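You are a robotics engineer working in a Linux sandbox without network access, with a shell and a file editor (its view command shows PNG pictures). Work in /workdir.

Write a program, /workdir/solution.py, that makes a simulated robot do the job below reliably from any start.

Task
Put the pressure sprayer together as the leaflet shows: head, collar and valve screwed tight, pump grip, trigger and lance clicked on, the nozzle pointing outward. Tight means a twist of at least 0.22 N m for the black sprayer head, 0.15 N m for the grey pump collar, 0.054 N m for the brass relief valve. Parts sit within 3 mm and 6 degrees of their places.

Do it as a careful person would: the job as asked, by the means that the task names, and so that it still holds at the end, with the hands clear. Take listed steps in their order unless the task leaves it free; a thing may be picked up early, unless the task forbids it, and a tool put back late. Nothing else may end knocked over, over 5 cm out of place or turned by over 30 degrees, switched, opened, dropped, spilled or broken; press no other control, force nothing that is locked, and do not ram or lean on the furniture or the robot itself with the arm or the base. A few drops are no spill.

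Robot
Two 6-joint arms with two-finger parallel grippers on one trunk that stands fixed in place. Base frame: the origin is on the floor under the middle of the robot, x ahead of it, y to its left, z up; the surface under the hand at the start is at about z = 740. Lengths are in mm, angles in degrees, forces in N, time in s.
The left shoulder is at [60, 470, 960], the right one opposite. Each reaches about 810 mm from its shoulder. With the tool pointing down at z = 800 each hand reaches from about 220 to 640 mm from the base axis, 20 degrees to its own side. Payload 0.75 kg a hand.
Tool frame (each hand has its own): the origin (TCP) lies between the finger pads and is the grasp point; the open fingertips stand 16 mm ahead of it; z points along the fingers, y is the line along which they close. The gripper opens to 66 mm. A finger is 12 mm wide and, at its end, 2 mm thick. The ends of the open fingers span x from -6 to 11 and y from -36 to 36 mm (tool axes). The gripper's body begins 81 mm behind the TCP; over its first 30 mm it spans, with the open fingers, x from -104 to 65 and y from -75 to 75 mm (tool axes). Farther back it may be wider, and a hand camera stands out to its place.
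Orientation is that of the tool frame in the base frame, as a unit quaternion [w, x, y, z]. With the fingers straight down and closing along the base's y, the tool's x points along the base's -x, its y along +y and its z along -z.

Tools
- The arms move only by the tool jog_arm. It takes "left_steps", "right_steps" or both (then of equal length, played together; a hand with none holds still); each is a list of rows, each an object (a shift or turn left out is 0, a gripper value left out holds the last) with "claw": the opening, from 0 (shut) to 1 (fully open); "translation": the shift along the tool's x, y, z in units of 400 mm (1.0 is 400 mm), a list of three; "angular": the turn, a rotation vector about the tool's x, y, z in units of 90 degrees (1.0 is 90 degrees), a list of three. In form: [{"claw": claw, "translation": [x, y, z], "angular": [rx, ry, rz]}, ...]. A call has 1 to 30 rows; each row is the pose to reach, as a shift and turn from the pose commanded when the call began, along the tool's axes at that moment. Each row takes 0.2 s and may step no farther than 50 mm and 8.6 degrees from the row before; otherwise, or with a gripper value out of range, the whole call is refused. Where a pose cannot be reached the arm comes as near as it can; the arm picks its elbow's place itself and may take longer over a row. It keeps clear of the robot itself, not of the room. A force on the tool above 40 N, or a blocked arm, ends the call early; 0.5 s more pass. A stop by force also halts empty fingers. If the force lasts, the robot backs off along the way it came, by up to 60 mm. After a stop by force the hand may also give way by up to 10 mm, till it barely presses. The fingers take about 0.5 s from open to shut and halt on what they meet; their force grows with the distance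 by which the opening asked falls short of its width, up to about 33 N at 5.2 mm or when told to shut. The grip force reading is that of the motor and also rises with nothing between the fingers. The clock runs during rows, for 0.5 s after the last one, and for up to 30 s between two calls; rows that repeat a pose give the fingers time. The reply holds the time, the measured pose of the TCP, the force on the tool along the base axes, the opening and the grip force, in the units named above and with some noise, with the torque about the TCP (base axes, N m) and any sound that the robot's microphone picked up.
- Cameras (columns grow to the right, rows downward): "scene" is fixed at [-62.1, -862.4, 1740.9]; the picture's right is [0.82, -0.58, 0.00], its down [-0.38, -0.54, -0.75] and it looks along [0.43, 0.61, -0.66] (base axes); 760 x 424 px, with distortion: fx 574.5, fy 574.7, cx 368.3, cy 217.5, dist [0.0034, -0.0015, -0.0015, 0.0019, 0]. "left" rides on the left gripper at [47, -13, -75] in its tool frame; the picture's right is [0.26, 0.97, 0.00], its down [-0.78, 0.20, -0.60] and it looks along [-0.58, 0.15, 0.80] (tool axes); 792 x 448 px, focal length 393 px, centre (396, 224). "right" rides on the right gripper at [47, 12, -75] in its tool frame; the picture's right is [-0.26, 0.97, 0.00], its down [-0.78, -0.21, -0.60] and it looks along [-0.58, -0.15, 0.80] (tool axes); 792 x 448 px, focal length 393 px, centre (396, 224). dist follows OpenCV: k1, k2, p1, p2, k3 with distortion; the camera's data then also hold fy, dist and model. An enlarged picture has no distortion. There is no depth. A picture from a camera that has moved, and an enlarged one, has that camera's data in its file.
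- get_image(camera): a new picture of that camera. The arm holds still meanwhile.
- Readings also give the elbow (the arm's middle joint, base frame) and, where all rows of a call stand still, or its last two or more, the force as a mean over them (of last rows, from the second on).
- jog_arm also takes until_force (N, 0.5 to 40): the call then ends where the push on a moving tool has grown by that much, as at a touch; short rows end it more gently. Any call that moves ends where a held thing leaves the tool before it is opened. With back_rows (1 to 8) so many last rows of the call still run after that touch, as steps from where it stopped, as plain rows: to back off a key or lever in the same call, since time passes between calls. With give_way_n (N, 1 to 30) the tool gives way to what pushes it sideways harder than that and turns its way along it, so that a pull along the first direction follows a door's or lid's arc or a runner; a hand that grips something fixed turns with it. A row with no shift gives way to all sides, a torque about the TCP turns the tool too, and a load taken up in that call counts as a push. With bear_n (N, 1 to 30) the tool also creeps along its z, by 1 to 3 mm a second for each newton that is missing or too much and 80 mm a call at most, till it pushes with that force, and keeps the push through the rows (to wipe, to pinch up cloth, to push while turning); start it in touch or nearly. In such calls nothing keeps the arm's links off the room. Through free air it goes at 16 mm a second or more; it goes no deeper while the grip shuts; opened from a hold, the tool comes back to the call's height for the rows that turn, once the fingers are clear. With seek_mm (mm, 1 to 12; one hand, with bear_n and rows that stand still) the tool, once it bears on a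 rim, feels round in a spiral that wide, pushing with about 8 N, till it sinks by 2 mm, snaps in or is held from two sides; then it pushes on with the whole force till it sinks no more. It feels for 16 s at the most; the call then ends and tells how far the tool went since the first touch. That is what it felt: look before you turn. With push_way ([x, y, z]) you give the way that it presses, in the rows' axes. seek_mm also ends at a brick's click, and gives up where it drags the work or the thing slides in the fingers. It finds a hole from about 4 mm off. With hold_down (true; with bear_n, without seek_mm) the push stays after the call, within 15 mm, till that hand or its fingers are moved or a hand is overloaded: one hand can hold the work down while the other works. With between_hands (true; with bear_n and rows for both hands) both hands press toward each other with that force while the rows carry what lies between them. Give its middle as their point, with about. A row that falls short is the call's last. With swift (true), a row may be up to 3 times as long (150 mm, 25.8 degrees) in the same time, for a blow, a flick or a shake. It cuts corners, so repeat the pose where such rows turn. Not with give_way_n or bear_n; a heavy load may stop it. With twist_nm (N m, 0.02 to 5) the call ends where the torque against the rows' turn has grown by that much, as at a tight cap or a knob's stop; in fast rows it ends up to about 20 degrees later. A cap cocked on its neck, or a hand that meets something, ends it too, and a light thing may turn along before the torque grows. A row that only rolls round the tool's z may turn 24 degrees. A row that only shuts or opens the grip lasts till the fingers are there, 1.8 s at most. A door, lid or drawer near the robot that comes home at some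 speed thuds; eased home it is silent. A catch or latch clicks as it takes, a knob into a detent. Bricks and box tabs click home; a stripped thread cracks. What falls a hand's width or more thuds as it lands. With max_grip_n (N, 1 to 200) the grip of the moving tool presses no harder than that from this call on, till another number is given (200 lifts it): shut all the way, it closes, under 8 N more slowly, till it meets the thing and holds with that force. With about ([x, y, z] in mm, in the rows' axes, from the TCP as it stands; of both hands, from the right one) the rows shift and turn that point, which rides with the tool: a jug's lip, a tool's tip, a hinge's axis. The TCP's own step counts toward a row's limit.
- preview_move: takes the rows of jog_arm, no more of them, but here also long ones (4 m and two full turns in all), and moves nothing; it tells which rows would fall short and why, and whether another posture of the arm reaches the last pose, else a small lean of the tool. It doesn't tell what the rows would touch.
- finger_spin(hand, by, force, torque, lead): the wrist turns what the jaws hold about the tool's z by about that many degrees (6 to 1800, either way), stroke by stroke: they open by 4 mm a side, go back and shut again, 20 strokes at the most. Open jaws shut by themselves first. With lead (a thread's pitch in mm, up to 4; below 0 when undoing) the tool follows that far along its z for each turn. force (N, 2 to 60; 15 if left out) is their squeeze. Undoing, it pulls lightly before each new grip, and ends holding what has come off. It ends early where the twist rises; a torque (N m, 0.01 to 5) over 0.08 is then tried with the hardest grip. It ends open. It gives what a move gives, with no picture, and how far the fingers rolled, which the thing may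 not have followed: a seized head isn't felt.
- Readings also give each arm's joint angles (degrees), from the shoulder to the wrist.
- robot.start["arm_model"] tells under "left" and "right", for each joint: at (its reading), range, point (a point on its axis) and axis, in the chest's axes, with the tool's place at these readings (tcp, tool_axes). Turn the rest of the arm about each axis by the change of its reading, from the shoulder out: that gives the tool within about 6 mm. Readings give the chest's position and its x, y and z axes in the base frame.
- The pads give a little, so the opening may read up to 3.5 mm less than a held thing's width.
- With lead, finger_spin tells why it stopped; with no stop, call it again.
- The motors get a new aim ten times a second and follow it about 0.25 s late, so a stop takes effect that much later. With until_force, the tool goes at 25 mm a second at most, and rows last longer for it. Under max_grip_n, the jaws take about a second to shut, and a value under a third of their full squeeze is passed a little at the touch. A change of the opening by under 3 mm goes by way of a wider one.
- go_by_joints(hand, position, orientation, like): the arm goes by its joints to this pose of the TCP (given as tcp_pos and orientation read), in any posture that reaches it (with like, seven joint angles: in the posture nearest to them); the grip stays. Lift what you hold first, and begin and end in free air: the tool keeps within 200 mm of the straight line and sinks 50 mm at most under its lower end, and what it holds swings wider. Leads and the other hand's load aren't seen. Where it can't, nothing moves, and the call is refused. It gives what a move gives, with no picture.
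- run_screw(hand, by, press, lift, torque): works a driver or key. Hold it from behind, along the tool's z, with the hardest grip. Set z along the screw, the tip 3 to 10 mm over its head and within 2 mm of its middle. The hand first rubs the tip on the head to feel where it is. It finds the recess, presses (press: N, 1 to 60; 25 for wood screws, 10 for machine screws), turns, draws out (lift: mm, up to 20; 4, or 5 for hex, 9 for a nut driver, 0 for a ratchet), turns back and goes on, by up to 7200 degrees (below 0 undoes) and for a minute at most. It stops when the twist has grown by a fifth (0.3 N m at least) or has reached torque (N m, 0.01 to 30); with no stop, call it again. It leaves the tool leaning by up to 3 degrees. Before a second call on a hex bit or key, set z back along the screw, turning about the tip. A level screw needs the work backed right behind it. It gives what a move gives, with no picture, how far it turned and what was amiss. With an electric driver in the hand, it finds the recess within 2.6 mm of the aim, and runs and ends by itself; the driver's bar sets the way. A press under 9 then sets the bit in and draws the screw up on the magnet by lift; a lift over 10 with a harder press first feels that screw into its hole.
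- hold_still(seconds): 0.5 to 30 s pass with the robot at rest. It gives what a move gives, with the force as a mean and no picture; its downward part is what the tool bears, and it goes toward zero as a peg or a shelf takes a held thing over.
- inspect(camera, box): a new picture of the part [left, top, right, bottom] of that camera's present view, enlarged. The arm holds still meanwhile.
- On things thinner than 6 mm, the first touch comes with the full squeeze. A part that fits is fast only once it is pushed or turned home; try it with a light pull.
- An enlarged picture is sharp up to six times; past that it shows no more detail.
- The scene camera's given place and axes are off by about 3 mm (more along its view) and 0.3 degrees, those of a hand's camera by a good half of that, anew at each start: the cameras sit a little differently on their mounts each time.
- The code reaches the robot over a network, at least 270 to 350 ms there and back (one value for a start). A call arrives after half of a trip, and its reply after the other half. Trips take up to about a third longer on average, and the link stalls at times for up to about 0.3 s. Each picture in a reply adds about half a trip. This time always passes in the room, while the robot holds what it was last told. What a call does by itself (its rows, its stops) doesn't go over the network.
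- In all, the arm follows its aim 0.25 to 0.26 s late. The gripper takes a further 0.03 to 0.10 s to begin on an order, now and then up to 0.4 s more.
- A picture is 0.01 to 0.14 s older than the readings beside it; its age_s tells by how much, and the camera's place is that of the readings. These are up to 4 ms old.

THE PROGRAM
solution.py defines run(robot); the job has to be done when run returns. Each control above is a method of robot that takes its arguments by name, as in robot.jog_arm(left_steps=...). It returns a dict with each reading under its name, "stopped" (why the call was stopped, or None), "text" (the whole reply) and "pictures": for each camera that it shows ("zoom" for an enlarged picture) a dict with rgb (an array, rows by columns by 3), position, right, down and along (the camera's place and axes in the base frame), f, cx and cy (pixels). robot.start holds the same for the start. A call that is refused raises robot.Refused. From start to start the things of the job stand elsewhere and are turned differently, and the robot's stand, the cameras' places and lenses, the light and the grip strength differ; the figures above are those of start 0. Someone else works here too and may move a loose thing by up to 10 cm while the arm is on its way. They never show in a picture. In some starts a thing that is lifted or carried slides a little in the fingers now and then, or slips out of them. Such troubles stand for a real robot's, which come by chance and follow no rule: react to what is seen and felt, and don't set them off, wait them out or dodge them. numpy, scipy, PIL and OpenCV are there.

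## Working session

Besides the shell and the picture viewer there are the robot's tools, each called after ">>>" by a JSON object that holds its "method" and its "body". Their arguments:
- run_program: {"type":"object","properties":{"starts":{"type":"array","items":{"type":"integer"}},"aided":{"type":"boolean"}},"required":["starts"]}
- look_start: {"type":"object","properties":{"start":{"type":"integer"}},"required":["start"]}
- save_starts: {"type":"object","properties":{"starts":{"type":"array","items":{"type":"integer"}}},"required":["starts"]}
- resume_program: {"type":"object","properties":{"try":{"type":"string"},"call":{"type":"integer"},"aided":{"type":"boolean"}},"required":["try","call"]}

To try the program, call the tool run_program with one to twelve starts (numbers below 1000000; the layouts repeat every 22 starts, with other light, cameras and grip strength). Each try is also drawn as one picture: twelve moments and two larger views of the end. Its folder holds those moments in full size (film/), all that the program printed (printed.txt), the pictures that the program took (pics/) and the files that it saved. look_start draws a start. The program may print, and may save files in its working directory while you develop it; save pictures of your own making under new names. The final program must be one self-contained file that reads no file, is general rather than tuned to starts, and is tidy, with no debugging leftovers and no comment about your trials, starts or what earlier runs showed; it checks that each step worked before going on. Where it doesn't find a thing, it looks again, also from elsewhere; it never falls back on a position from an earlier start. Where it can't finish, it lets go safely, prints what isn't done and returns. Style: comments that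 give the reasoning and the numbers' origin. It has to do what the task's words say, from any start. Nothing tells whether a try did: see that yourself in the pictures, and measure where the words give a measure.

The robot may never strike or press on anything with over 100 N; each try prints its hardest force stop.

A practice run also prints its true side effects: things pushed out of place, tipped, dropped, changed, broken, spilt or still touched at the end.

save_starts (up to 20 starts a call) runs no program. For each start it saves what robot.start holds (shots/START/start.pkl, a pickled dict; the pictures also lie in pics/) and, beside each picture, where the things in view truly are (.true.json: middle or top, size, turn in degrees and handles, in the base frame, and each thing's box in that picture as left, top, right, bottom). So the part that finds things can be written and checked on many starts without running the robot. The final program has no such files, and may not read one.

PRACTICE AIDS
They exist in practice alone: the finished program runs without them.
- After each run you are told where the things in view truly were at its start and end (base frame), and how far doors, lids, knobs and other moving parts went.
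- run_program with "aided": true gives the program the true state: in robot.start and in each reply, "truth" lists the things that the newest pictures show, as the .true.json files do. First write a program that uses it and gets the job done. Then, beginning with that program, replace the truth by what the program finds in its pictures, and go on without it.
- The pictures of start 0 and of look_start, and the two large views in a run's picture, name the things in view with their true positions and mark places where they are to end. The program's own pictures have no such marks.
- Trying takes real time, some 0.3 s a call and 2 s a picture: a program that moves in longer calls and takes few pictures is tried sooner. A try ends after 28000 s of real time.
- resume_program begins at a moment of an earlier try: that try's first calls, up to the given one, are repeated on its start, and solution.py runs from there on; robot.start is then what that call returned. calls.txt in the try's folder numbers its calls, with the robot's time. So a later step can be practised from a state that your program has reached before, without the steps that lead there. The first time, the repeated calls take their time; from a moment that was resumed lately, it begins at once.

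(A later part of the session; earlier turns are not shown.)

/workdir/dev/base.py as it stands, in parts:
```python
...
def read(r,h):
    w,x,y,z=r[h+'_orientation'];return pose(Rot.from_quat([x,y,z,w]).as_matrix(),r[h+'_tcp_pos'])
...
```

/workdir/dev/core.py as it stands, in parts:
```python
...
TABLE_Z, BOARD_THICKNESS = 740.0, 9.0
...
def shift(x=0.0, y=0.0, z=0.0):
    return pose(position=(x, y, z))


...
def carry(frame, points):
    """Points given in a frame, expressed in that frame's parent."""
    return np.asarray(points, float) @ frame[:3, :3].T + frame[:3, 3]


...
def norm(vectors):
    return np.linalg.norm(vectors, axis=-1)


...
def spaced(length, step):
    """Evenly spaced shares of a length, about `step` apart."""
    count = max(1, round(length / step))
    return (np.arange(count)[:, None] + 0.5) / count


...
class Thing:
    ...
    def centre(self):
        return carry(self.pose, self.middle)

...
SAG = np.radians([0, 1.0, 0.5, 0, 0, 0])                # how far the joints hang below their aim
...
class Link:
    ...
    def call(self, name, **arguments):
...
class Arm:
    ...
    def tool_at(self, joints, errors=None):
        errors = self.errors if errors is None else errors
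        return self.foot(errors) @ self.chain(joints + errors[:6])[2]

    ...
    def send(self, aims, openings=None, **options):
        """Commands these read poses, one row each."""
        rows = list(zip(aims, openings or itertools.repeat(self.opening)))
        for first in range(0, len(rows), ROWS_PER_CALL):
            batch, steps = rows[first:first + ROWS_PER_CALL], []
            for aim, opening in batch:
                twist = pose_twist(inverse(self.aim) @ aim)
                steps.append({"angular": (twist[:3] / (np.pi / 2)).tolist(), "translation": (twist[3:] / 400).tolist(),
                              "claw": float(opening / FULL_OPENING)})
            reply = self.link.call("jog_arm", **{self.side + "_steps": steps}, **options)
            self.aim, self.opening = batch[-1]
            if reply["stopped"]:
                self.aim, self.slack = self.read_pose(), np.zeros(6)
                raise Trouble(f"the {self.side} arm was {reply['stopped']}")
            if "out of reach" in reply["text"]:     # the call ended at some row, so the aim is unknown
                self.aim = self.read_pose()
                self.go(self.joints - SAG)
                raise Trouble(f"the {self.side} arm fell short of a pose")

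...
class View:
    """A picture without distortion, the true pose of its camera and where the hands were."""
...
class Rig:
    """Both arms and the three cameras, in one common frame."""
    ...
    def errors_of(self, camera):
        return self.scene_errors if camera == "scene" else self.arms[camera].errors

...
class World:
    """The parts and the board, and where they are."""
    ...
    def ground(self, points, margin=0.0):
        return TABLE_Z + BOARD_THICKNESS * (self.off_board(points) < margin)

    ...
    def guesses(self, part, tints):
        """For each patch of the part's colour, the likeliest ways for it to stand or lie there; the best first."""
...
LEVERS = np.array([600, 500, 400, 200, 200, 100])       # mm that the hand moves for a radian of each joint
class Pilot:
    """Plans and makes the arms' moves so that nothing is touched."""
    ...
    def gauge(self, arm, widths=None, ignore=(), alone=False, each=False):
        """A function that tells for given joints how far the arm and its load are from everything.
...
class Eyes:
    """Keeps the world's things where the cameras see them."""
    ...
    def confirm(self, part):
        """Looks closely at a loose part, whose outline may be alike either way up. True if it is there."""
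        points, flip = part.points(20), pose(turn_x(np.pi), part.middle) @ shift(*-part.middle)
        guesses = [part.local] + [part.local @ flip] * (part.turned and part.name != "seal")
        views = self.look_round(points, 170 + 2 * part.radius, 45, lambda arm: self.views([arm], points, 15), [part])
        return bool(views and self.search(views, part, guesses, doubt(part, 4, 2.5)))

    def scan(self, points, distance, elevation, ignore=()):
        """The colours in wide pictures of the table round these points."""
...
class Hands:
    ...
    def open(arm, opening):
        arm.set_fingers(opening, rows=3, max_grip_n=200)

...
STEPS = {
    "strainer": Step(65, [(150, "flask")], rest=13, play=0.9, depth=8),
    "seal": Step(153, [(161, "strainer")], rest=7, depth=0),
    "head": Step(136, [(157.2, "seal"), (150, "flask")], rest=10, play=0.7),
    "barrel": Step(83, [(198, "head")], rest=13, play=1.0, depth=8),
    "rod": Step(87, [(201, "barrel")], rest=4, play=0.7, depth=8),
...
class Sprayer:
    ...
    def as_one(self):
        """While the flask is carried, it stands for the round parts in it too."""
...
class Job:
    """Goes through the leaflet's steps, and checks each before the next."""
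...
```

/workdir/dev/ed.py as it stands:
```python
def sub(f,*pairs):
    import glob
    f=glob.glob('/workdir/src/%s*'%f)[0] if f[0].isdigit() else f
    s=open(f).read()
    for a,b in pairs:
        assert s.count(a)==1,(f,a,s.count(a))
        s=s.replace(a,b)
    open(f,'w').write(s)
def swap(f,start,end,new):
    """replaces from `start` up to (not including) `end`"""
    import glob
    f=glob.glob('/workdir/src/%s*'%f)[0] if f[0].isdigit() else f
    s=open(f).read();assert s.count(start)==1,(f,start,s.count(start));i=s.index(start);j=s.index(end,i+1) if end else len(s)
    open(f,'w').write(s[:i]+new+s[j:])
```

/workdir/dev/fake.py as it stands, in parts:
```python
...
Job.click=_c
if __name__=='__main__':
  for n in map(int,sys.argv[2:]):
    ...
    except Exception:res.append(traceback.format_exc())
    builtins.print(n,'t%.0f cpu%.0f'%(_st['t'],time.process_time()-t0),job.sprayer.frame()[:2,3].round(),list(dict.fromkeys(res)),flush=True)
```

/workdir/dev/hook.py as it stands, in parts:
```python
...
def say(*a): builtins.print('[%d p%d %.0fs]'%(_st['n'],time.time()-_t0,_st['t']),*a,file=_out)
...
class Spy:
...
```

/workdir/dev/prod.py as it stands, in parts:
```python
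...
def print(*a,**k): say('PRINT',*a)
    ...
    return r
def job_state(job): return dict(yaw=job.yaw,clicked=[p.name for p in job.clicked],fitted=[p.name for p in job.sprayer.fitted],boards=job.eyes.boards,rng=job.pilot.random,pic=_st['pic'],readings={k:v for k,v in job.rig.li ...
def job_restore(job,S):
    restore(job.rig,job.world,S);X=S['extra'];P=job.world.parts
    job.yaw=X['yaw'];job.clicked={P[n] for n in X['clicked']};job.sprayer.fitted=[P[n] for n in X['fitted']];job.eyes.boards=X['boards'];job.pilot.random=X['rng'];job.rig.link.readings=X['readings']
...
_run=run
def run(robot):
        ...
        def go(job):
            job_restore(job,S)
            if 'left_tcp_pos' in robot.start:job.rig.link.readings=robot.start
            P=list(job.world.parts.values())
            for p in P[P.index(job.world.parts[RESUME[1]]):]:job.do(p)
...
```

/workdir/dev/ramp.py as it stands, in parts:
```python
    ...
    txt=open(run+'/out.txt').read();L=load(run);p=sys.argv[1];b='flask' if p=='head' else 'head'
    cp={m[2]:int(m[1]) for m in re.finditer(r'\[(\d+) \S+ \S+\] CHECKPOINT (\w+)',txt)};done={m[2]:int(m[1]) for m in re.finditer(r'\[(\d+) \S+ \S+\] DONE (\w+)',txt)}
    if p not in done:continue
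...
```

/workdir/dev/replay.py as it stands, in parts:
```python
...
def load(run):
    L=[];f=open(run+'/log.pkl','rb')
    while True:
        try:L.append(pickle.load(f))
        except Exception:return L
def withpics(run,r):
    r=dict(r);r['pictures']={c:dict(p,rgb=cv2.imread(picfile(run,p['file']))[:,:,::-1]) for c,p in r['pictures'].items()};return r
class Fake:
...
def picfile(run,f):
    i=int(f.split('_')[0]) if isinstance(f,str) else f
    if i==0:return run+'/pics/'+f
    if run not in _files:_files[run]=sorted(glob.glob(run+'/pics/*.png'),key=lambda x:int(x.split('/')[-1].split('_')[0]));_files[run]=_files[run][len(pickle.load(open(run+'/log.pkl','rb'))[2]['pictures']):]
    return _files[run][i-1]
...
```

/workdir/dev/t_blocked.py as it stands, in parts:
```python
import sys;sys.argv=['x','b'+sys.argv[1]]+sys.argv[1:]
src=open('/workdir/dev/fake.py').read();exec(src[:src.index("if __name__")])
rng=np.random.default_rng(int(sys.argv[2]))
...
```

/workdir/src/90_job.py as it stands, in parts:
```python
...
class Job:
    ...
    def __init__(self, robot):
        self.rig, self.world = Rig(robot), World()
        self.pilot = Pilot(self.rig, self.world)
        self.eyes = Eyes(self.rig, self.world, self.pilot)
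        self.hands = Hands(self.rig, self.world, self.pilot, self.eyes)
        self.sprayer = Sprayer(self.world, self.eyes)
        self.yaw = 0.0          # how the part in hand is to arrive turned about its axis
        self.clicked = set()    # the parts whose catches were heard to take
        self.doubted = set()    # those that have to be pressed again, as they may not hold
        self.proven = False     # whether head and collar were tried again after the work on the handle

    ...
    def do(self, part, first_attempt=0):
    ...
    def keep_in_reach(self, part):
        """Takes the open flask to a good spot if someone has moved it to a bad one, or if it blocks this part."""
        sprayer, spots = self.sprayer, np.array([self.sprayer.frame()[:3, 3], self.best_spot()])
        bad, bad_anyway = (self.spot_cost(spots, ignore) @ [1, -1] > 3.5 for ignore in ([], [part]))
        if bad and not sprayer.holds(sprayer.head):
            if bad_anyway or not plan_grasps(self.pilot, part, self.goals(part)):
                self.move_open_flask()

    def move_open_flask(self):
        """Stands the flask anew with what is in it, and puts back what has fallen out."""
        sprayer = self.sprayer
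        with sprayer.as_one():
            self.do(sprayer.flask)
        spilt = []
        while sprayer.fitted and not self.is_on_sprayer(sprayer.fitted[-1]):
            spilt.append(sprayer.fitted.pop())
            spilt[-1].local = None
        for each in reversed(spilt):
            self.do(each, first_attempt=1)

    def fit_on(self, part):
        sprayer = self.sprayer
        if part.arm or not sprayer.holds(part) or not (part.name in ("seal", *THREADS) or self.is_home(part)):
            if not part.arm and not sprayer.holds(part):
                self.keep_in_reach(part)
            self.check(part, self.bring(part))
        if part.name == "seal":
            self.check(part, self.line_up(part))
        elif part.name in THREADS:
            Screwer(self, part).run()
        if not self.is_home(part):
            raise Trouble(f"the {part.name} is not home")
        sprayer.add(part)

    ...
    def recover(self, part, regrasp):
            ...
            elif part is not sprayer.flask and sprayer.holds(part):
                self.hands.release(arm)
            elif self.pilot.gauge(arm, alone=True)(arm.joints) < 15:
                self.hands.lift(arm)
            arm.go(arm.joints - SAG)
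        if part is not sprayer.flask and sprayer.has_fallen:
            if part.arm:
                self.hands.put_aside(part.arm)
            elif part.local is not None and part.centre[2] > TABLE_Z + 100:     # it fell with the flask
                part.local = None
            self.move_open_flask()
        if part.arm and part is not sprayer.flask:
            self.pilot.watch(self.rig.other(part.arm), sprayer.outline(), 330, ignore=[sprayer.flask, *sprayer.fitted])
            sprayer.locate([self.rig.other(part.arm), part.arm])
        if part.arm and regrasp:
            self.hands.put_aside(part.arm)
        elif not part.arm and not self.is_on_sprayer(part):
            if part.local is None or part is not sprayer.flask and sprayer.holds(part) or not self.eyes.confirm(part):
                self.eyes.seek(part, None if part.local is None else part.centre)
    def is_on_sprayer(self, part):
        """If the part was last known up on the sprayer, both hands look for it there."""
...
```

```bash
cd /workdir && cat > /tmp/e.py <<'E'
from ed import *
swap('90','    def move_open_flask(self):','    def fit_on(self, part):','''    def move_open_flask(self):
        self.shaken = True
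        with self.sprayer.as_one():
            self.do(self.sprayer.flask)

    def put_back(self, before):
        """Checks from the top down what is still in a flask that was carried, and fits again what has fallen out."""
        fitted = self.sprayer.fitted
        while self.shaken and fitted and not self.is_on_sprayer(fitted[-1]):
            fitted.pop().local = None
        self.shaken = False
        for name in itertools.takewhile(lambda name: name != before.name, STEPS):
            if self.world.parts[name] not in self.sprayer.fitted:
                self.do(self.world.parts[name], first_attempt=1)

''')
sub('90',
("""                self.keep_in_reach(part)
""","""                self.keep_in_reach(part)
                self.put_back(before=part)
"""),
("""            elif part.local is not None and part.centre[2] > TABLE_Z + 100:     # it fell with the flask
                part.local = None
""",""),
("""        self.proven = False ""","""        self.shaken = False     # whether the open flask was carried since its contents were last seen
        self.proven = False """))
E
./py /tmp/e.py && ./build dev/prod.py && sed -n 66,112p src/90_job.py && cat > /tmp/r.py <<'E'
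import sys
src=open('/workdir/dev/fake.py').read()
src=src.replace("if __name__=='__main__':","""
_route=Pilot.route;STAT=dict(n=0,none=0,rrt=0,low=[])
def _r(s,arm,goal):
    st=s.random.bit_generator.state['state']['state'];w=_route(s,arm,goal);STAT['n']+=1;STAT['none']+=w is None;STAT['rrt']+=st!=s.random.bit_generator.state['state']['state']
    if w:
        room=s.gauge(arm);P=[arm.joints]+w;ends=[arm.tool_at(P[0]),arm.tool_at(goal)];worst=(99,0)
        for a,b in zip(P,P[1:]):
            for q in a+spaced(abs(b-a)@LEVERS,12)*(b-a):
                d=min(norm((arm.tool_at(q)-e)[:3,3]) for e in ends)
                if 15<d<120:worst=min(worst,(round(room(q)),round(d)))
        if worst[0]<11:STAT['low'].append((_st['n'],)+worst)
    return w
Pilot.route=_r
if __name__=='__main__':""").replace("list(dict.fromkeys(res)),flush=True)","list(dict.fromkeys(res)),STAT,flush=True);STAT.update(n=0,none=0,rrt=0,low=[])")
exec(compile(src,'fake','exec'))
E
(timeout 560 ./py /tmp/r.py a 0 1 2 3 4 5 6 7 8 9 10 > /tmp/fa.txt 2>&1 &  timeout 560 ./py /tmp/r.py b 11 12 13 14 15 16 17 18 19 20 21 > /tmp/fb.txt 2>&1; wait); cat /tmp/fa.txt /tmp/fb.txt
```

```text
        self.eyes.look_in_hand(arm)
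        self.choose_yaw(arm, goals)
        self.hands.put(arm, place @ spin(self.yaw))
        self.pilot.watch(self.rig.other(arm), ring(place, 30, [20, 80, 140]), 300, ignore=[flask])
        self.sprayer.locate([self.rig.other(arm), arm])

    def keep_in_reach(self, part):
        """Takes the open flask to a good spot if someone has moved it to a bad one, or if it blocks this part."""
        sprayer, spots = self.sprayer, np.array([self.sprayer.frame()[:3, 3], self.best_spot()])
        bad, bad_anyway = (self.spot_cost(spots, ignore) @ [1, -1] > 3.5 for ignore in ([], [part]))
        if bad and not sprayer.holds(sprayer.head):
            if bad_anyway or not plan_grasps(self.pilot, part, self.goals(part)):
                self.move_open_flask()

    def move_open_flask(self):
        self.shaken = True
        with self.sprayer.as_one():
            self.do(self.sprayer.flask)

    def put_back(self, before):
        """Checks from the top down what is still in a flask that was carried, and fits again what has fallen out."""
        fitted = self.sprayer.fitted
        while self.shaken and fitted and not self.is_on_sprayer(fitted[-1]):
            fitted.pop().local = None
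        self.shaken = False
        for name in itertools.takewhile(lambda name: name != before.name, STEPS):
            if self.world.parts[name] not in self.sprayer.fitted:
                self.do(self.world.parts[name], first_attempt=1)

    def fit_on(self, part):
        sprayer = self.sprayer
        if part.arm or not sprayer.holds(part) or not (part.name in ("seal", *THREADS) or self.is_home(part)):
            if not part.arm and not sprayer.holds(part):
                self.keep_in_reach(part)
                self.put_back(before=part)
            self.check(part, self.bring(part))
        if part.name == "seal":
            self.check(part, self.line_up(part))
        elif part.name in THREADS:
            Screwer(self, part).run()
        if not self.is_home(part):
            raise Trouble(f"the {part.name} is not home")
        sprayer.add(part)

    def check(self, part, arm):
        if not self.sprayer.look_at(part, [self.rig.other(arm), arm]):
            raise Trouble(f"the {part.name} is not seen in its place")
0 t1048 cpu131 [291.  42.] [] {'n': 67, 'none': 0, 'rrt': 2, 'low': [(58, 5, 17)]}
1 t997 cpu117 [290.  30.] [] {'n': 65, 'none': 0, 'rrt': 3, 'low': []}
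2 t1005 cpu124 [290.  80.] [] {'n': 66, 'none': 0, 'rrt': 1, 'low': []}
3 t964 cpu76 [290. -30.] [] {'n': 58, 'none': 0, 'rrt': 1, 'low': []}
4 t1011 cpu89 [290. -40.] [] {'n': 62, 'none': 0, 'rrt': 4, 'low': []}
11 t992 cpu92 [290. -40.] [] {'n': 62, 'none': 0, 'rrt': 2, 'low': [(192, 10, 16)]}
12 t1013 cpu109 [293. -39.] [] {'n': 63, 'none': 0, 'rrt': 3, 'low': []}
13 t1014 cpu89 [290. -40.] [] {'n': 64, 'none': 0, 'rrt': 3, 'low': []}
14 t1013 cpu90 [291. -38.] [] {'n': 63, 'none': 1, 'rrt': 3, 'low': [(1623, 10, 15)]}
15 t981 cpu94 [280. -47.] [] {'n': 63, 'none': 0, 'rrt': 4, 'low': []}
16 t1018 cpu75 [290. -40.] [] {'n': 62, 'none': 0, 'rrt': 3, 'low': []}
```

```bash
cd /workdir && cat > dev/x_fallen.py <<'E'
# practice only: goes on after the flask fell in 052/231
def run(robot):
    global STOP_AFTER
    STOP_AFTER='head'
    spy=Spy(robot);S=pickle.load(open('/workdir/runs/052_start231/cp_head.pkl','rb'));spy.start=pickle.load(open(S['start'],'rb'));_st.update(n=S['n'],start=S['start'])
    def go(job):
        job_restore(job,S);job.rig.link.call('hold_still',seconds=.5)
        for a in job.rig.arms.values():a.opening=66;a.go(a.joints-SAG)
        job.do(job.world.parts['head'])
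    Job.run=go
    try:_run(spy)
    except Exception:say('CRASH',traceback.format_exc())
    say('END cpu %.0f'%time.process_time())
E
./build dev/prod.py dev/x_fallen.py; nohup ./py /tmp/r.py a 5 6 7 8 9 10 17 18 19 20 21 > /tmp/fa.txt 2>&1 &
```

```text
(no output)
```

>>> {"method": "resume_program", "body": {"try": "052_start231", "call": 182, "aided": true}}

```text
start 231: the program ran to its end; ended at 1138 s after 374 calls; force stops 0; side effects: none; picture: runs/053_start231/film.png
truly, at the start (base frame, mm): teal sprayer flask middle [568.0, 69.0, 824.0], turned 13.0 degrees; white strainer tube middle [677.0, 288.0, 797.0], turned -68.0 degrees; red neck seal middle [470.0, 270.0, 759.0], turned -90.0 degrees; brass pump barrel middle [324.0, 172.0, 799.0], turned 17.0 degrees; piston rod middle [470.0, -90.0, 820.0], turned -90.0 degrees; black sprayer head middle [534.0, 456.0, 780.0], turned -26.0 degrees; grey pump collar middle [429.0, 37.0, 758.0], turned 139.0 degrees; yellow pump grip middle [516.0, -49.0, 764.0], turned 74.0 degrees; brass relief valve middle [637.0, -109.0, 761.0], turned 77.0 degrees; red thumb trigger middle [514.0, -230.0, 760.0], turned 58.0 degrees; brass spray lance middle [580.0, -285.0, 789.0], turned -90.0 degrees; sprayer kit board middle [560.0, 40.0, 776.0], turned -90.0 degrees
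truly, at the end (base frame, mm): teal sprayer flask middle [288.0, -48.0, 815.0], turned 77.0 degrees; white strainer tube middle [288.0, -48.0, 853.0], turned -14.0 degrees; red neck seal middle [288.0, -48.0, 895.0], turned -29.0 degrees; brass pump barrel middle [324.0, 172.0, 799.0], turned 17.0 degrees; piston rod middle [470.0, -90.0, 820.0], turned -90.0 degrees; black sprayer head middle [278.0, -63.0, 907.0], turned 53.0 degrees; grey pump collar middle [432.0, 12.0, 758.0], turned 155.0 degrees; yellow pump grip middle [516.0, -49.0, 764.0], turned 74.0 degrees; brass relief valve middle [637.0, -109.0, 761.0], turned 77.0 degrees; red thumb trigger middle [514.0, -230.0, 760.0], turned 58.0 degrees; brass spray lance middle [580.0, -285.0, 789.0], turned -90.0 degrees
```

```bash
cd /workdir; cat /tmp/fa.txt; grep -v "settle\|\.fit()" runs/053*/out.txt | cut -c1-200 | head -90
```

```text
5 t1041 cpu101 [340.  70.] [] {'n': 67, 'none': 0, 'rrt': 2, 'low': [(278, 6, 15)]}
6 t996 cpu81 [290. -80.] [] {'n': 62, 'none': 0, 'rrt': 2, 'low': []}
7 t991 cpu86 [272. -30.] [] {'n': 59, 'none': 0, 'rrt': 5, 'low': []}
8 t1028 cpu88 [307. -36.] [] {'n': 64, 'none': 0, 'rrt': 3, 'low': []}
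9 t1025 cpu97 [305. -40.] [] {'n': 61, 'none': 0, 'rrt': 3, 'low': []}
10 t1001 cpu85 [305. -40.] [] {'n': 61, 'none': 0, 'rrt': 2, 'low': []}
17 t1056 cpu179 [340.  70.] [] {'n': 68, 'none': 0, 'rrt': 4, 'low': []}
18 t1036 cpu178 [292.  43.] [] {'n': 66, 'none': 0, 'rrt': 2, 'low': [(3328, 8, 20)]}
19 t1004 cpu80 [294.  24.] [] {'n': 63, 'none': 0, 'rrt': 3, 'low': [(3782, 8, 21)]}
20 t1064 cpu100 [302. -40.] [] {'n': 67, 'none': 0, 'rrt': 3, 'low': []}
[183 p217 358s] CHECKPOINT head call 183
[183 p218 358s] plans plan(l c0.3 h34 pitch80 roll0 yaw-75) plan(l c0.3 h34 pitch80 roll0 yaw-90) cpu1
[183 p218 358s] grasp(head)
[197 p234 378s] grasp -> plan(l c0.3 h34 pitch80 roll0 yaw-75) w52.4 q[-3. 35. 92. -1. 43. 18.] 
[198 p236 380s] hold_over(L)
[202 p253 396s] .watch(R 220 20 [head]) ->  az53 el24 d314 
[204 p256 396s] ..seek()
[205 p258 399s] ...watch(R 380 35) ->  az53 el33 d384 
[207 p262 403s] ...watch(R 380 35) ->  az-7 el33 d385 
[209 p272 403s] ...find(flask) -> 0.64  cpu7
[209 p272 403s] .!! locate([R,L]) Trouble the sprayer is not where it stood
[209 p272 403s] PRINT head: the sprayer is not where it stood
[209 p272 403s] recover(head regrasp=False)
[215 p285 420s] .put_aside(L)
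[215 p285 420s] ..put(L)
[220 p294 432s] ...release(L)
[223 p297 437s] CHECKPOINT flask call 223
[223 p298 437s] .plans plan(l c1.2 h144 pitch50 roll180 yaw-60) plan(l c1.3 h144 pitch45 roll180 yaw-60) cpu1
[223 p298 437s] .grasp(flask)
[233 p309 452s] .grasp -> plan(l c1.2 h144 pitch50 roll180 yaw-60) w41.0 q[-26.  65.  53. -46.  94. 128.] 
[235 p314 454s] .search(flask) -> 0.55 flask q0.55 d[-0.4  0.6  1.1] r[1.  0.6 0. ] l cpu2
[235 p314 454s] .put(L)
[238 p336 469s] ..search(flask) -> 0.43 flask q0.43 d[-0.7  0.1 -1.5] r[-1.8  0.2 -0. ] l cpu2
[243 p350 481s] ..release(L)
[247 p355 487s] .watch(R 300 ignore=[flask]) ->  az-7 el24 d308 
[249 p357 487s] ..seek()
[250 p358 491s] ...watch(R 380 35) ->  az-8 el33 d377 
[252 p361 494s] ...watch(R 380 35) ->  az52 el35 d386 
[254 p365 494s] ...find(flask) -> 0.50  
[254 p365 494s] .!! locate([R,L]) Trouble the sprayer is not where it stood
[254 p365 494s] PRINT flask: the sprayer is not where it stood
[254 p365 494s] .recover(flask regrasp=False)
[261 p370 508s] ..is_on_sprayer(flask)
[261 p370 508s] ..is_on_sprayer -> False  
[261 p370 508s] ..confirm(flask)
[262 p372 510s] ...watch(R 352.53 45 [flask]) ->  az22 el44 d357 
[264 p375 516s] ...watch(R 352.53 45 [flask]) ->  az115 el51 d359 
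[265 p377 516s] ...search(flask) -> 0.47 flask q0.47 d[0.3 1.2 0.6] r[-0.1 -0.  -0. ] rr 
[265 p377 516s] ..confirm -> True  
[265 p377 516s] .plans plan(r c0.6 h144 pitch60 roll180 yaw0) plan(r c0.6 h144 pitch60 roll180 yaw-15) cpu1
[265 p377 516s] .grasp(flask)
[277 p393 545s] .grasp -> plan(r c0.6 h144 pitch60 roll180 yaw0) w41.4 q[ 71.  47.  54. -23. 100. -50.] 
[279 p397 547s] .put(R)
[284 p408 555s] ..release(R)
[288 p415 566s] .watch(L 300 ignore=[flask]) ->  az-128 el23 d299 
[290 p417 566s] .locate([L,R]) ->  [291.6 -41.3 740.4] y0 true [290.0, -41.0, 815.0] y104 t0  
[290 p417 566s] DONE flask 129s 67 calls cpu14
[290 p417 566s] .is_on_sprayer(head)
[290 p417 566s] .is_on_sprayer -> False  
[290 p417 566s] .confirm(head)
[291 p419 570s] ..watch(L 317.73 45 [head]) ->  az-157 el44 d313 
[293 p421 574s] ..watch(L 317.73 45 [head]) ->  az-82 el45 d316 
[294 p422 574s] ..search(head) -> 0.68 head q0.68 d[ 0.8 -0.8  0.8] r[ 0.1  0.1 -0.1] ll 
[294 p422 574s] .confirm -> True  
[294 p422 574s] is_on_sprayer(seal)
[295 p425 578s] .watch(L 260 ignore=[seal]) ->  az-98 el11 d257 
[296 p427 582s] .watch(R 260 ignore=[seal]) ->  az143 el21 d264 
[298 p430 582s] .locate([L,R]) ->  [291.1 -41.8 740.5] y0 true [290.0, -41.0, 815.0] y104 t0  
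[300 p435 582s] ..search(seal) -> 0.00 seal q0.31 d[ 0.2 -0.1 -5.1] r[-0.8 -3.1 -0. ] lr cpu3
[300 p435 582s] .look_at(seal [L,R]) -> False off[0. 0. 0.] tilt0.0 yaw0 true [462.0, 148.0, 751.0] y-47 t180 cpu3
[300 p435 582s] is_on_sprayer -> False  cpu4
[300 p435 582s] is_on_sprayer(strainer)
[301 p437 589s] .watch(L 260 ignore=[strainer]) ->  az-98 el21 d256 
[302 p437 590s] .watch(R 260 ignore=[strainer]) ->  az143 el21 d262 
[304 p439 590s] .locate([L,R]) ->  [290.8 -41.7 740.4] y0 true [290.0, -41.0, 815.0] y104 t0  
[306 p442 590s] ..search(strainer) -> 0.62 strainer q0.62 d[-0.1  0.3 -2.9] r[-0.1  0.5  0. ] lr 
[306 p442 590s] .look_at(strainer [L,R]) -> True off[0. 0. 0.] tilt0.0 yaw0 true [290.0, -40.0, 853.0] y14 t0 
[306 p442 590s] is_on_sprayer -> True  cpu2
[306 p442 590s] CHECKPOINT seal call 306
[306 p442 590s] recover(seal regrasp=False)
[313 p447 604s] .is_on_sprayer(seal)
[313 p447 604s] .is_on_sprayer -> False  
[313 p447 604s] .seek(seal)
[314 p449 607s] ..watch(R 300 55) ->  az153 el56 d304 
[316 p452 611s] ..watch(R 300 55) ->  az79 el57 d305 
[318 p454 611s] ..find(seal least=0.26) -> 0.60  
[318 p454 611s] ..confirm(seal)
[319 p458 617s] ...watch(L 212.61 45 [seal]) ->  az-80 el45 d212 cpu2
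[321 p465 622s] ...watch(L 212.61 45 [seal]) ->  az-140 el44 d213 
[322 p466 622s] ...search(seal) -> 0.57 seal q0.60 d[ 0.7 -0.7 -0.8] r[-0. -0. -0.] r 
[322 p466 622s] ..confirm -> True  cpu4
[322 p466 622s] .seek ->  [462.6 147.6 747.4] t0 true [462.0, 148.0, 751.0] y-47 t180 cpu6
[322 p479 622s] plans cpu13
[322 p479 622s] turn_over(seal True)
[322 p490 622s] turn_over -> False  cpu11
[322 p490 622s] make_room(seal)
[322 p494 622s] .grasp(collar)
[333 p517 671s] .grasp -> plan(r c1.0 h9 pitch70 roll0 yaw15) w41.4 q[56. 57. 56. -8. 48. 22.] 
[334 p519 673s] .put(R)
[337 p550 697s] ..travel(R) ->   cpu10
```

```bash
cd /workdir && awk -F'[[ ]' '$2>=322 && $2<=440' runs/053*/out.txt | grep -v "settle" | cut -c1-200 | head -60; grep PRINT runs/053*/out.txt; tail -1 /tmp/fa.txt; ./py dev/mont.py 4 384 runs/053*/shot_0235* runs/053*/shot_0249* runs/053*/shot_0322*
```

```text
[322 p466 622s] ...search(seal) -> 0.57 seal q0.60 d[ 0.7 -0.7 -0.8] r[-0. -0. -0.] r 
[322 p466 622s] ..confirm -> True  cpu4
[322 p466 622s] .seek ->  [462.6 147.6 747.4] t0 true [462.0, 148.0, 751.0] y-47 t180 cpu6
[322 p479 622s] plans cpu13
[322 p479 622s] turn_over(seal True)
[322 p490 622s] turn_over -> False  cpu11
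[322 p490 622s] make_room(seal)
[322 p494 622s] .grasp(collar)
[326 p511 660s] ..fit() -> [collar] collar q0.64 d[-0.8 -1.   0.7] r[ 0.1 -0.  -0. ] r 
[328 p513 663s] ..fit() -> [collar] collar q0.61 d[ 0.1  0.4 -0. ] r[ 0.1 -0.   0. ] r 
[333 p517 671s] .grasp -> plan(r c1.0 h9 pitch70 roll0 yaw15) w41.4 q[56. 57. 56. -8. 48. 22.] 
[334 p519 673s] .put(R)
[337 p550 697s] ..travel(R) ->   cpu10
[338 p551 697s] ..fit() -> [collar] collar q0.75 d[-0.4  0.5  0.1] r[-0.1  0.1  0. ] r 
[343 p559 705s] ..release(R)
[346 p563 711s] make_room -> True  cpu16
[346 p574 711s] plans cpu11
[346 p574 711s] turn_over(seal True)
[346 p585 711s] turn_over -> False  cpu10
[346 p585 711s] make_room(seal)
[346 p585 711s] make_room -> False  
[346 p585 711s] PRINT seal: no grasp reaches the seal where it lies
[346 p585 711s] recover(seal regrasp=False)
[353 p596 743s] .is_on_sprayer(seal)
[353 p597 743s] .is_on_sprayer -> False  
[353 p597 743s] .confirm(seal)
[354 p601 748s] ..watch(L 212.61 45 [seal]) ->  az-66 el45 d213 
[356 p605 753s] ..watch(L 212.61 45 [seal]) ->  az-141 el45 d210 
[357 p606 753s] ..search(seal) -> 0.72 seal q0.72 d[-0.5  0.4  1.2] r[0.3 0.3 0. ] ll 
[357 p606 753s] .confirm -> True  cpu3
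[357 p623 753s] plans cpu17
[357 p623 753s] turn_over(seal True)
[357 p637 753s] turn_over -> False  cpu14
[357 p637 753s] make_room(seal)
[357 p637 753s] make_room -> False  
[357 p637 753s] PRINT seal: no grasp reaches the seal where it lies
[357 p637 753s] recover(seal regrasp=True)
[364 p660 794s] .is_on_sprayer(seal)
[364 p660 794s] .is_on_sprayer -> False  
[364 p660 794s] .confirm(seal)
[365 p663 797s] ..watch(L 212.61 45 [seal]) ->  az-141 el45 d210 
[367 p669 802s] ..watch(L 212.61 45 [seal]) ->  az-68 el44 d208 
[368 p670 802s] ..search(seal) -> 0.89 seal q0.89 d[ 0.1 -0.6  2.5] r[ 0.2 -0.3 -0. ] ll 
[368 p670 802s] .confirm -> True  cpu3
[368 p675 802s] plans plan(l c3.3 h2 pitch90 roll0 yaw45) plan(l c3.3 h2 pitch90 roll0 yaw30) cpu6
[368 p675 802s] grasp(seal)
[371 p686 816s] .fit() -> [seal] seal q0.82 d[ 0.3  0.1 -0.3] r[-0. -0.  0.] l 
[373 p689 819s] .fit() -> [seal] seal q0.82 d[-0.  -0.1 -0.1] r[-0.  -0.1 -0. ] l 
[380 p698 830s] grasp -> plan(l c3.3 h2 pitch90 roll0 yaw45) w3.8 q[-42.  45.  77.   3.  57.  28.] 
[381 p700 832s] hold_over(L)
[382 p701 832s] .fit() -> [seal] seal q0.86 d[0.2 0.2 0. ] r[ 0.4 -1.5 -0. ] l 
[384 p711 842s] .watch(R 220 20 [seal]) ->  az68 el23 d313 
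[386 p713 842s] ..fit() -> [flask] flask q0.44 d[-0.4  0.4  0.2] r[ 0. -0. -0.] rl 
[386 p713 842s] .locate([R,L]) ->  [290.7 -41.3 740.2] y0 true [290.0, -41.0, 815.0] y104 t0  
[388 p716 842s] .fit() -> [seal] seal q0.78 d[-0.7  0.2  1.6] r[-0.1  1.5  0. ] lr 
[388 p716 842s] hook(L 161 strainer)
[390 p719 842s] ..fit() -> [seal,strainer] seal q0.75 d[-0.1  0.   0.3] r[-0.1  0.3  0. ] strainer q0.58 d[-0.4  0.1  0.8] r[0. 0. 0.] lr 
[390 p719 842s] .measure(L 161 strainer) ->  rel[ 2.2  0.5 41.8] tilt14.0 
[394 p726 850s] ..fit() -> [seal,strainer] seal q0.77 d[-0.1 -0.   0.3] r[ 0.1 -0.2  0. ] strainer q0.54 d[-0.  -0.1 -0.6] r[0. 0. 0.] lr 
[394 p726 850s] .measure(L 161 strainer) ->  rel[1.2 3.5 6.4] tilt11.5 
[209 p272 403s] PRINT head: the sprayer is not where it stood
[254 p365 494s] PRINT flask: the sprayer is not where it stood
[346 p585 711s] PRINT seal: no grasp reaches the seal where it lies
[357 p637 753s] PRINT seal: no grasp reaches the seal where it lies
[550 p1001 1126s] PRINT Stopped, because . Not done: barrel, rod, collar, grip, valve, trigger, lance.
20 t1064 cpu100 [302. -40.] [] {'n': 67, 'none': 0, 'rrt': 3, 'low': []}
```

View /workdir/v/m.png

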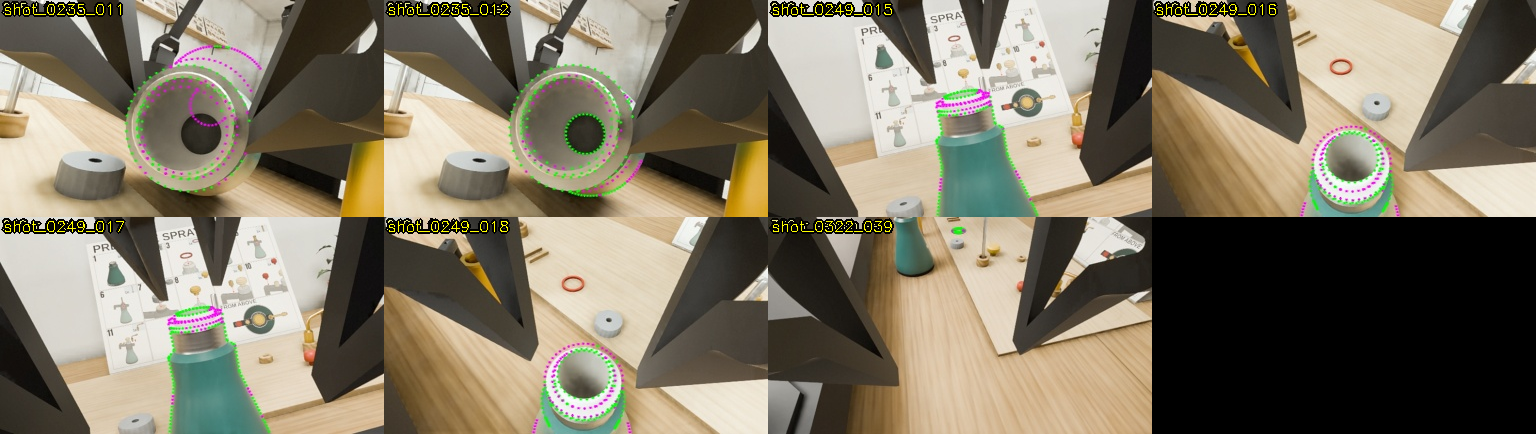

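```bash
cd /workdir && cat > /tmp/e.py <<'E'
from ed import *
sub('70',
("""        guesses = [part.local] + [part.local @ flip] * (part.turned and part.name != "seal")
""","""        guesses = [part.local] + [part.local @ flip] * (part.turned and part.name != "seal")
        for guess in guesses[:]:        # seen from afar it may seem to float, or to be sunk in the board
            skin = carry(guess, part.skin)
            guesses.append(shift(z=(self.world.ground(skin) - skin[:, 2]).max()) @ guess)
"""))
E
./py /tmp/e.py && ./build dev/prod.py && cat > /tmp/c.py <<'E'
from replay import *
import replay
run='runs/053_start231';old='runs/052_start231'
L=load(run);L0=load(old);S=pickle.load(open(run+'/cp_seal.pkl','rb'))
rig=Rig(Fake(withpics(old,L0[0][2])));W=World()
for c,e in S['err'].items():rig.errors_of(c)[:]=e
for t in [*W.parts.values(),*W.fixtures.values()]:t.local=S['things'][t.name]
fs=sorted(glob.glob(run+'/pics/*.png'),key=lambda x:int(x.split('/')[-1].split('_')[0]))
pics=[(i,k,r) for i,(n,k,r) in enumerate(L) if i and r['pictures']];fs=fs[-len(pics):]
V=[]
for i,(n,k,r) in enumerate(L):
    if 'left_tcp_pos' in r:rig.link.readings=r
    if i+180 in(320,322):
        f=fs[[p[0] for p in pics].index(i)];p=dict(list(r['pictures'].values())[0],rgb=cv2.imread(f)[:,:,::-1]);V.append(View(rig,k['camera'],p))
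E=Eyes(rig,W,None);E.look_round=lambda *a:V;s=W.parts['seal']
for z in (745,746,747.4):
    s.local=shift(462.6,147.6,z-2.1);print(E.confirm(s),s.centre)
E
./py /tmp/c.py
```

```text
True [462.67 147.27 751.21]
True [462.67 147.27 751.21]
True [462.67 147.27 751.21]
```

```bash
cd /workdir && cat dev/loose.py dev/tilt.py; ./py dev/loose.py 052 | cut -c1-300; ./py dev/tilt.py 052 | cut -c1-300
```

```text
"""mean true relative yaw of head, collar and valve in each later phase (positive = tighter)"""
from replay import *
import re
for run in sorted(sum((glob.glob('runs/%s*'%t) for t in sys.argv[1:]),[])):
    txt=open(run+'/out.txt').read();L=load(run)
    done={m[2]:int(m[1]) for m in re.finditer(r'\[(\d+) \S+ \S+\] DONE (\w+)',txt)}
    if 'lance' not in done:continue
    calls=sorted({int(m[1]) for m in re.finditer(r'\[(\d+) \S+ \S+\] \.*(fit|search)\(',txt)})
    out=[]
    for p,b in (('head','flask'),('collar','head'),('valve','head')):
        rel=[]
        for c in calls:
            if c>=done[p]:
                T=truths(L,c);rel.append((c,T(p)['yaw']-T(b)['yaw']))
        r0=rel[0][1];seq=[]
        for c,r in rel:
            d=int((r0-r+180)%360-180);ph=next(k for k,v in done.items() if c<=v)[0]
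            if not seq or seq[-1]!=(ph,d):seq.append((ph,d))
        out.append(p+': '+' '.join('%s%d'%s for s in seq[-9:]))
    print(run[5:],' | '.join(out[:1]))
"""largest true tilt of the standing flask in each phase"""
from replay import *
import re
for run in sorted(sum((glob.glob('runs/%s*'%t) for t in sys.argv[1:]),[])):
    txt=open(run+'/out.txt').read();L=load(run)
    done={m[2]:int(m[1]) for m in re.finditer(r'\[(\d+) \S+ \S+\] DONE (\w+)',txt)};out={}
    for c,(n,k,r) in enumerate(L):
        for t in r.get('truth') or []:
            if ('flask' in t['name'] or 'head' in t['name'] and c>done.get('head',1e9)) and c>done.get('flask',1e9) and t['tilt']>=2:
                ph=next((k for k,v in done.items() if c<=v),'end')
                if t['tilt']>out.get(ph,(0,0))[0]:out[ph]=(t['tilt'],c)
    print(run[5:],out)
052_start222 head: g1 v1 v2 v1 t1 l1 l2 l1 l2
052_start224 head: v1 v0 v1 t1 t0 t1 l1 l2 l1
052_start225 head: c1 g1 v1 v0 v1 v0 t0 t1 l1
052_start226 head: c0 g0 g1 v1 v0 t0 t-1 l-1 l0
052_start227 head: v2 v1 v2 v1 v2 v1 v2 t2 l2
052_start228 head: v2 v1 v2 v1 v2 t2 t1 l1 l2
052_start229 head: v2 v1 v2 v1 v2 t2 t1 t2 l2
052_start230 head: c2 g2 g1 v1 v2 v1 t1 t2 l2
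052_start232 head: c2 g2 g1 v1 t1 t2 t1 l1 l2
052_start233 head: v1 v0 v1 v0 v1 t1 t0 l0 l1
052_start234 head: v1 v0 v1 v0 v1 v0 t0 l0 l1
052_start222 {}
052_start224 {}
052_start225 {}
052_start226 {}
052_start227 {}
052_start228 {}
052_start229 {}
052_start230 {}
052_start231 {'end': (98, 181)}
052_start232 {}
052_start233 {}
052_start234 {}
```

```bash
cd /workdir && for r in 224:822:850 229:875:900 232:908:935 226:1088:1115; do IFS=: read a b c <<< $r; echo == $a; awk -F'[[ ]' -v A=$b -v B=$c '$2>=A && $2<=B' runs/052_start$a/out.txt | grep -v "settle\|fit()" | cut -c1-170 | head -14; done
```

```text
== 224
[823 p2276 1417s] .measure(R 182 head) ->  rel[-0.2  0.3 -5.3] tilt0.9 
[823 p2276 1417s] click(R)
[824 p2279 1419s] .lower(R 2) ->  off[0.8 0.7 4.5] tilt0.0 yaw0 
[831 p2305 1430s] .release(R relax=False)
[835 p2313 1434s] .locate([L,R]) ->  [302.9 -70.7 740.3] y37 true [297.0, -69.0, 815.0] y175 t0 true [283.0, -80.0, 907.0] y37 t0 
[837 p2316 1434s] .search(trigger) -> 0.77 trigger q0.77 d[ 0.8  0.3 -0.1] r[-0.2 -0.2  0. ] lr 
[837 p2316 1434s] look_at(trigger [L,R]) -> True off[0.7 0.1 1.4] tilt0.3 yaw-1 true [241.0, -110.0, 925.0] y-148 t0 
[837 p2316 1434s] PRINT trigger: the trigger is not home
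[837 p2316 1434s] recover(trigger regrasp=False)
[844 p2324 1448s] .is_on_sprayer(trigger)
[845 p2325 1449s] ..watch(L 260 ignore=[trigger]) ->  az-38 el21 d258 
[846 p2327 1452s] ..watch(R 260 ignore=[trigger]) ->  az53 el23 d263 
[848 p2329 1452s] ..locate([L,R]) ->  [303.3 -70.9 739.9] y36 true [297.0, -69.0, 815.0] y175 t0 true [283.0, -80.0, 907.0] y37 t0 
[850 p2332 1452s] ...search(trigger) -> 0.69 trigger q0.69 d[0.8 0.2 1.4] r[-1.  -1.1  0. ] lr 
== 229
[881 p2336 1530s] .release(R relax=False)
[886 p2348 1535s] .locate([L,R]) ->  [275.  -44.2 739.9] y-32 true [278.0, -45.0, 815.0] y20 t0 true [263.0, -35.0, 907.0] y-32 t0 
[888 p2351 1535s] .search(trigger) -> 0.75 trigger q0.75 d[ 0.2  0.7 -1.5] r[-0.7 -0.6  0. ] lr 
[888 p2352 1535s] look_at(trigger [L,R]) -> True off[0.6 0.2 1.4] tilt1.0 yaw-17 true [220.0, -7.0, 925.0] y129 t0 
[888 p2352 1535s] PRINT trigger: the trigger is not home
[888 p2352 1535s] recover(trigger regrasp=False)
[895 p2359 1549s] .is_on_sprayer(trigger)
[896 p2360 1550s] ..watch(L 260 ignore=[trigger]) ->  az-113 el23 d256 
[897 p2361 1552s] ..watch(R 260 ignore=[trigger]) ->  az-8 el21 d261 
[899 p2364 1552s] ..locate([L,R]) ->  [275.3 -44.6 740. ] y-32 true [278.0, -45.0, 815.0] y20 t0 true [263.0, -35.0, 907.0] y-32 t0 
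== 232
[912 p2395 1609s] .measure(R 182 head) ->  rel[ 0.8  0.2 -3.2] tilt0.2 
[912 p2395 1609s] click(R)
[913 p2398 1612s] .lower(R 2) ->  off[ 0.3 -0.8  3. ] tilt0.3 yaw-90 
[915 p2404 1616s]   < jog_arm  heard: snap
[917 p2410 1619s] .release(R relax=False)
[919 p2416 1623s]   < jog_arm  heard: pop
[921 p2419 1623s] .locate([L,R]) ->  [276.5 -30.1 739.8] y122 true [273.0, -32.0, 815.0] y-171 t0 true [283.0, -47.0, 907.0] y121 t0 
[923 p2422 1623s] .search(trigger) -> 0.75 trigger q0.75 d[-0.   0.5 -4.5] r[-1.1 -0.5  0. ] lr 
[923 p2422 1623s] look_at(trigger [L,R]) -> True off[ 0.1 -0.2 -0. ] tilt1.4 yaw-86 true [310.0, -91.0, 924.0] y-78 t0 
[923 p2422 1623s] PRINT trigger: the trigger is not home
[923 p2422 1623s] recover(trigger regrasp=False)
[930 p2428 1636s] .is_on_sprayer(trigger)
[931 p2431 1638s] ..watch(L 260 ignore=[trigger]) ->  az-8 el23 d262 
[932 p2433 1641s] ..watch(R 260 ignore=[trigger]) ->  az68 el24 d258 
== 226
[1091 p2884 1924s] .measure(R 182 head) ->  rel[-0.2 -1.1 -5.4] tilt1.2 
[1091 p2884 1924s] click(R)
[1092 p2887 1926s] .lower(R 2) ->  off[0.9 0.9 1.1] tilt0.3 yaw0 
[1093 p2890 1928s]   < jog_arm  heard: snap
[1096 p2897 1933s] .release(R relax=False)
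[1100 p2903 1937s] .locate([L,R]) ->  [260.9 -82.1 740. ] y-168 true [261.0, -84.0, 815.0] y-72 t0 true [279.0, -80.0, 907.0] y-168 t0 
[1102 p2906 1937s] .search(lance) -> 0.64 lance q0.64 d[ 0.7  0.4 -2.3] r[-3.3 -1.2  1.8] lr 
[1102 p2906 1937s] look_at(lance [L,R]) -> True off[ 1.5 -2.8 -1.1] tilt3.5 yaw-0 true [197.0, -98.0, 945.0] y-168 t0 
[1102 p2906 1937s] PRINT lance: the lance is not home
[1102 p2906 1937s] recover(lance regrasp=False)
[1109 p2913 1951s] .is_on_sprayer(lance)
[1110 p2914 1952s] ..watch(L 260 ignore=[lance]) ->  az-53 el22 d260 
[1111 p2916 1956s] ..watch(R 260 ignore=[lance]) ->  az23 el23 d260 
[1113 p2917 1956s] ..locate([L,R]) ->  [261.2 -82.4 739.9] y-167 true [261.0, -84.0, 815.0] y-72 t0 true [279.0, -80.0, 907.0] y-168 t0 
```

```bash
cd /workdir && cat > dev/bump.py <<'E'
"""moves of loose things before their turn, and jumps of the standing flask during long moves"""
from replay import *
import re
for run in sorted(sum((glob.glob('runs/%s*'%t) for t in sys.argv[1:]),[])):
    txt=open(run+'/out.txt').read();L=load(run)
    begun={}
    for m in re.finditer(r'\[(\d+) \S+ \S+\] CHECKPOINT (\w+)',txt):begun.setdefault(m[2],int(m[1]))
    last={};out=[]
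    for c,(n,k,r) in enumerate(L):
        far=max([norm(np.array(s[-1]['translation']))*400 for a,s in k.items() if 'steps' in a]+[0])
        for t in r.get('truth') or []:
            name=t['name'].split()[-1].replace('tube','strainer');p=np.array(t['centre'])
            if name in last and norm(p-last[name][0])>2.5:
                if c<=begun.get(name,1e9)+2 or name=='flask' and c>begun['strainer'] and far>90 and last[name][1]>=c-1:out.append('%s@%d:%d'%(name,c,norm(p-last[name][0])))
            last[name]=p,c
    print(run[5:],*out)
E
./py dev/bump.py 050 052 044 | cut -c1-200
```

```text
044_start150 pothos@34:1058 pot@34:1060 pothos@189:1058 pot@189:1060 pothos@505:1058 pot@505:1060 pothos@947:1058
044_start151 pothos@34:1058 pot@34:1060 pothos@181:1058 pot@181:1060 pothos@544:1058 pot@544:1060
044_start152 pothos@34:1058 pot@34:1060 pothos@185:1058 pot@185:1060 pothos@399:1058 pot@399:1060
044_start153 pothos@55:1058 pothos@864:1058 pot@864:1060
044_start155 pothos@34:1058 pot@34:1060 pothos@79:1058 pot@79:1060 pothos@608:1058 pot@608:1060
044_start156 pothos@34:1058 pot@34:1060 pothos@75:1058 pot@75:1060
044_start158 pothos@34:1058 pot@34:1060 pothos@344:1058 pot@344:1060 pothos@566:1058 pot@566:1060
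044_start159 pothos@34:1058 pothos@82:1058 pothos@872:1058 pot@872:1060
044_start161 pothos@34:1058 pot@34:1060 pothos@82:1058 pot@82:1060 pothos@584:1058 pot@584:1060
044_start165 pothos@34:1058 pot@34:1060 pothos@77:1058 pot@77:1060 valve@605:60 pothos@605:1058 pot@605:1060 valve@606:6
044_start166 pothos@34:1058 pot@34:1060 pothos@199:1058 pot@199:1060 pothos@429:1058 pot@429:1060 grip@540:60
044_start170 pothos@34:1058 pot@34:1060 flask@177:319
050_start191 pothos@34:1058 pot@34:1060 flask@55:64 flask@56:25 pothos@60:1058 pot@63:1060 pothos@995:1058 pot@995:1060
050_start192 pothos@34:1058 pot@34:1060 flask@55:58 flask@56:7 pothos@197:1058 pot@197:1060 pothos@908:1058 pot@908:1060
050_start193 pothos@169:1058 pot@169:1060 pothos@991:1058 pot@991:1060
050_start194 pothos@34:1058 pot@34:1060 pothos@178:1058 pot@178:1060 pothos@528:1058 pot@528:1060 pothos@982:1058
050_start195 pothos@34:1058 pot@34:1060 pothos@179:1058 pot@179:1060 pothos@640:1058 pot@640:1060
050_start196 pothos@34:1058 pot@34:1060 pothos@188:1058 pot@188:1060 pothos@456:1058 pot@456:1060
050_start197 pothos@55:1058 pothos@828:1058 pot@828:1060
050_start198 pothos@34:1058 pot@34:1060 pothos@179:1058 pot@179:1060 pothos@408:1058 pot@408:1060
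050_start199 pothos@34:1058 pot@34:1060 pothos@82:1058 pot@82:1060 pothos@616:1058 pot@616:1060
050_start200 pothos@34:1058 pot@34:1060 pothos@82:1058 pot@82:1060 pothos@582:1058 pot@582:1060
050_start201 pothos@34:1058 pot@34:1060 pothos@78:1058 pot@78:1060 grip@583:67 pothos@583:1058 pot@583:1060
050_start206 pothos@34:1058 pot@34:1060 pothos@178:1058 pot@178:1060 pothos@399:1058 pot@399:1060
052_start222 pothos@34:1058 pot@34:1060 pothos@77:1058 pot@77:1060 grip@495:91 grip@496:5 pothos@509:1058 pot@509:1060
052_start224 pothos@34:1058 pot@34:1060 pothos@313:1058 pot@313:1060 pothos@519:1058 pot@519:1060
052_start225 pothos@34:1058 pothos@78:1058 pothos@787:1058 pot@787:1060
052_start226 pothos@34:1058 pot@34:1060 pothos@81:1058 pot@81:1060 pothos@478:1058 pot@478:1060
052_start227 pothos@34:1058 pot@34:1060 pothos@87:1058 pot@87:1060 pothos@573:1058 pot@573:1060
052_start228 pothos@34:1058 pot@34:1060 pothos@183:1058 pot@183:1060 pothos@518:1058 pot@518:1060
052_start229 pothos@34:1058 pot@34:1060 pothos@193:1058 pot@193:1060 pothos@433:1058 pot@433:1060
052_start230 pothos@34:1058 pot@34:1060 pothos@85:1058 pot@85:1060 pothos@535:1058 pot@582:1060
052_start231 pothos@34:1058 pot@34:1060 pothos@79:1058 pot@79:1060 flask@181:153
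052_start232 pothos@34:1058 pot@34:1060 pothos@189:1058 pot@189:1060 pothos@445:1058 pot@445:1060
052_start233 pothos@34:1058 pot@34:1060 pothos@194:1058 pot@194:1060 pothos@536:1058 pot@536:1060
052_start234 pothos@34:1058 pot@34:1060 pothos@81:1058 pot@81:1060 pothos@471:1058 pot@471:1060
```

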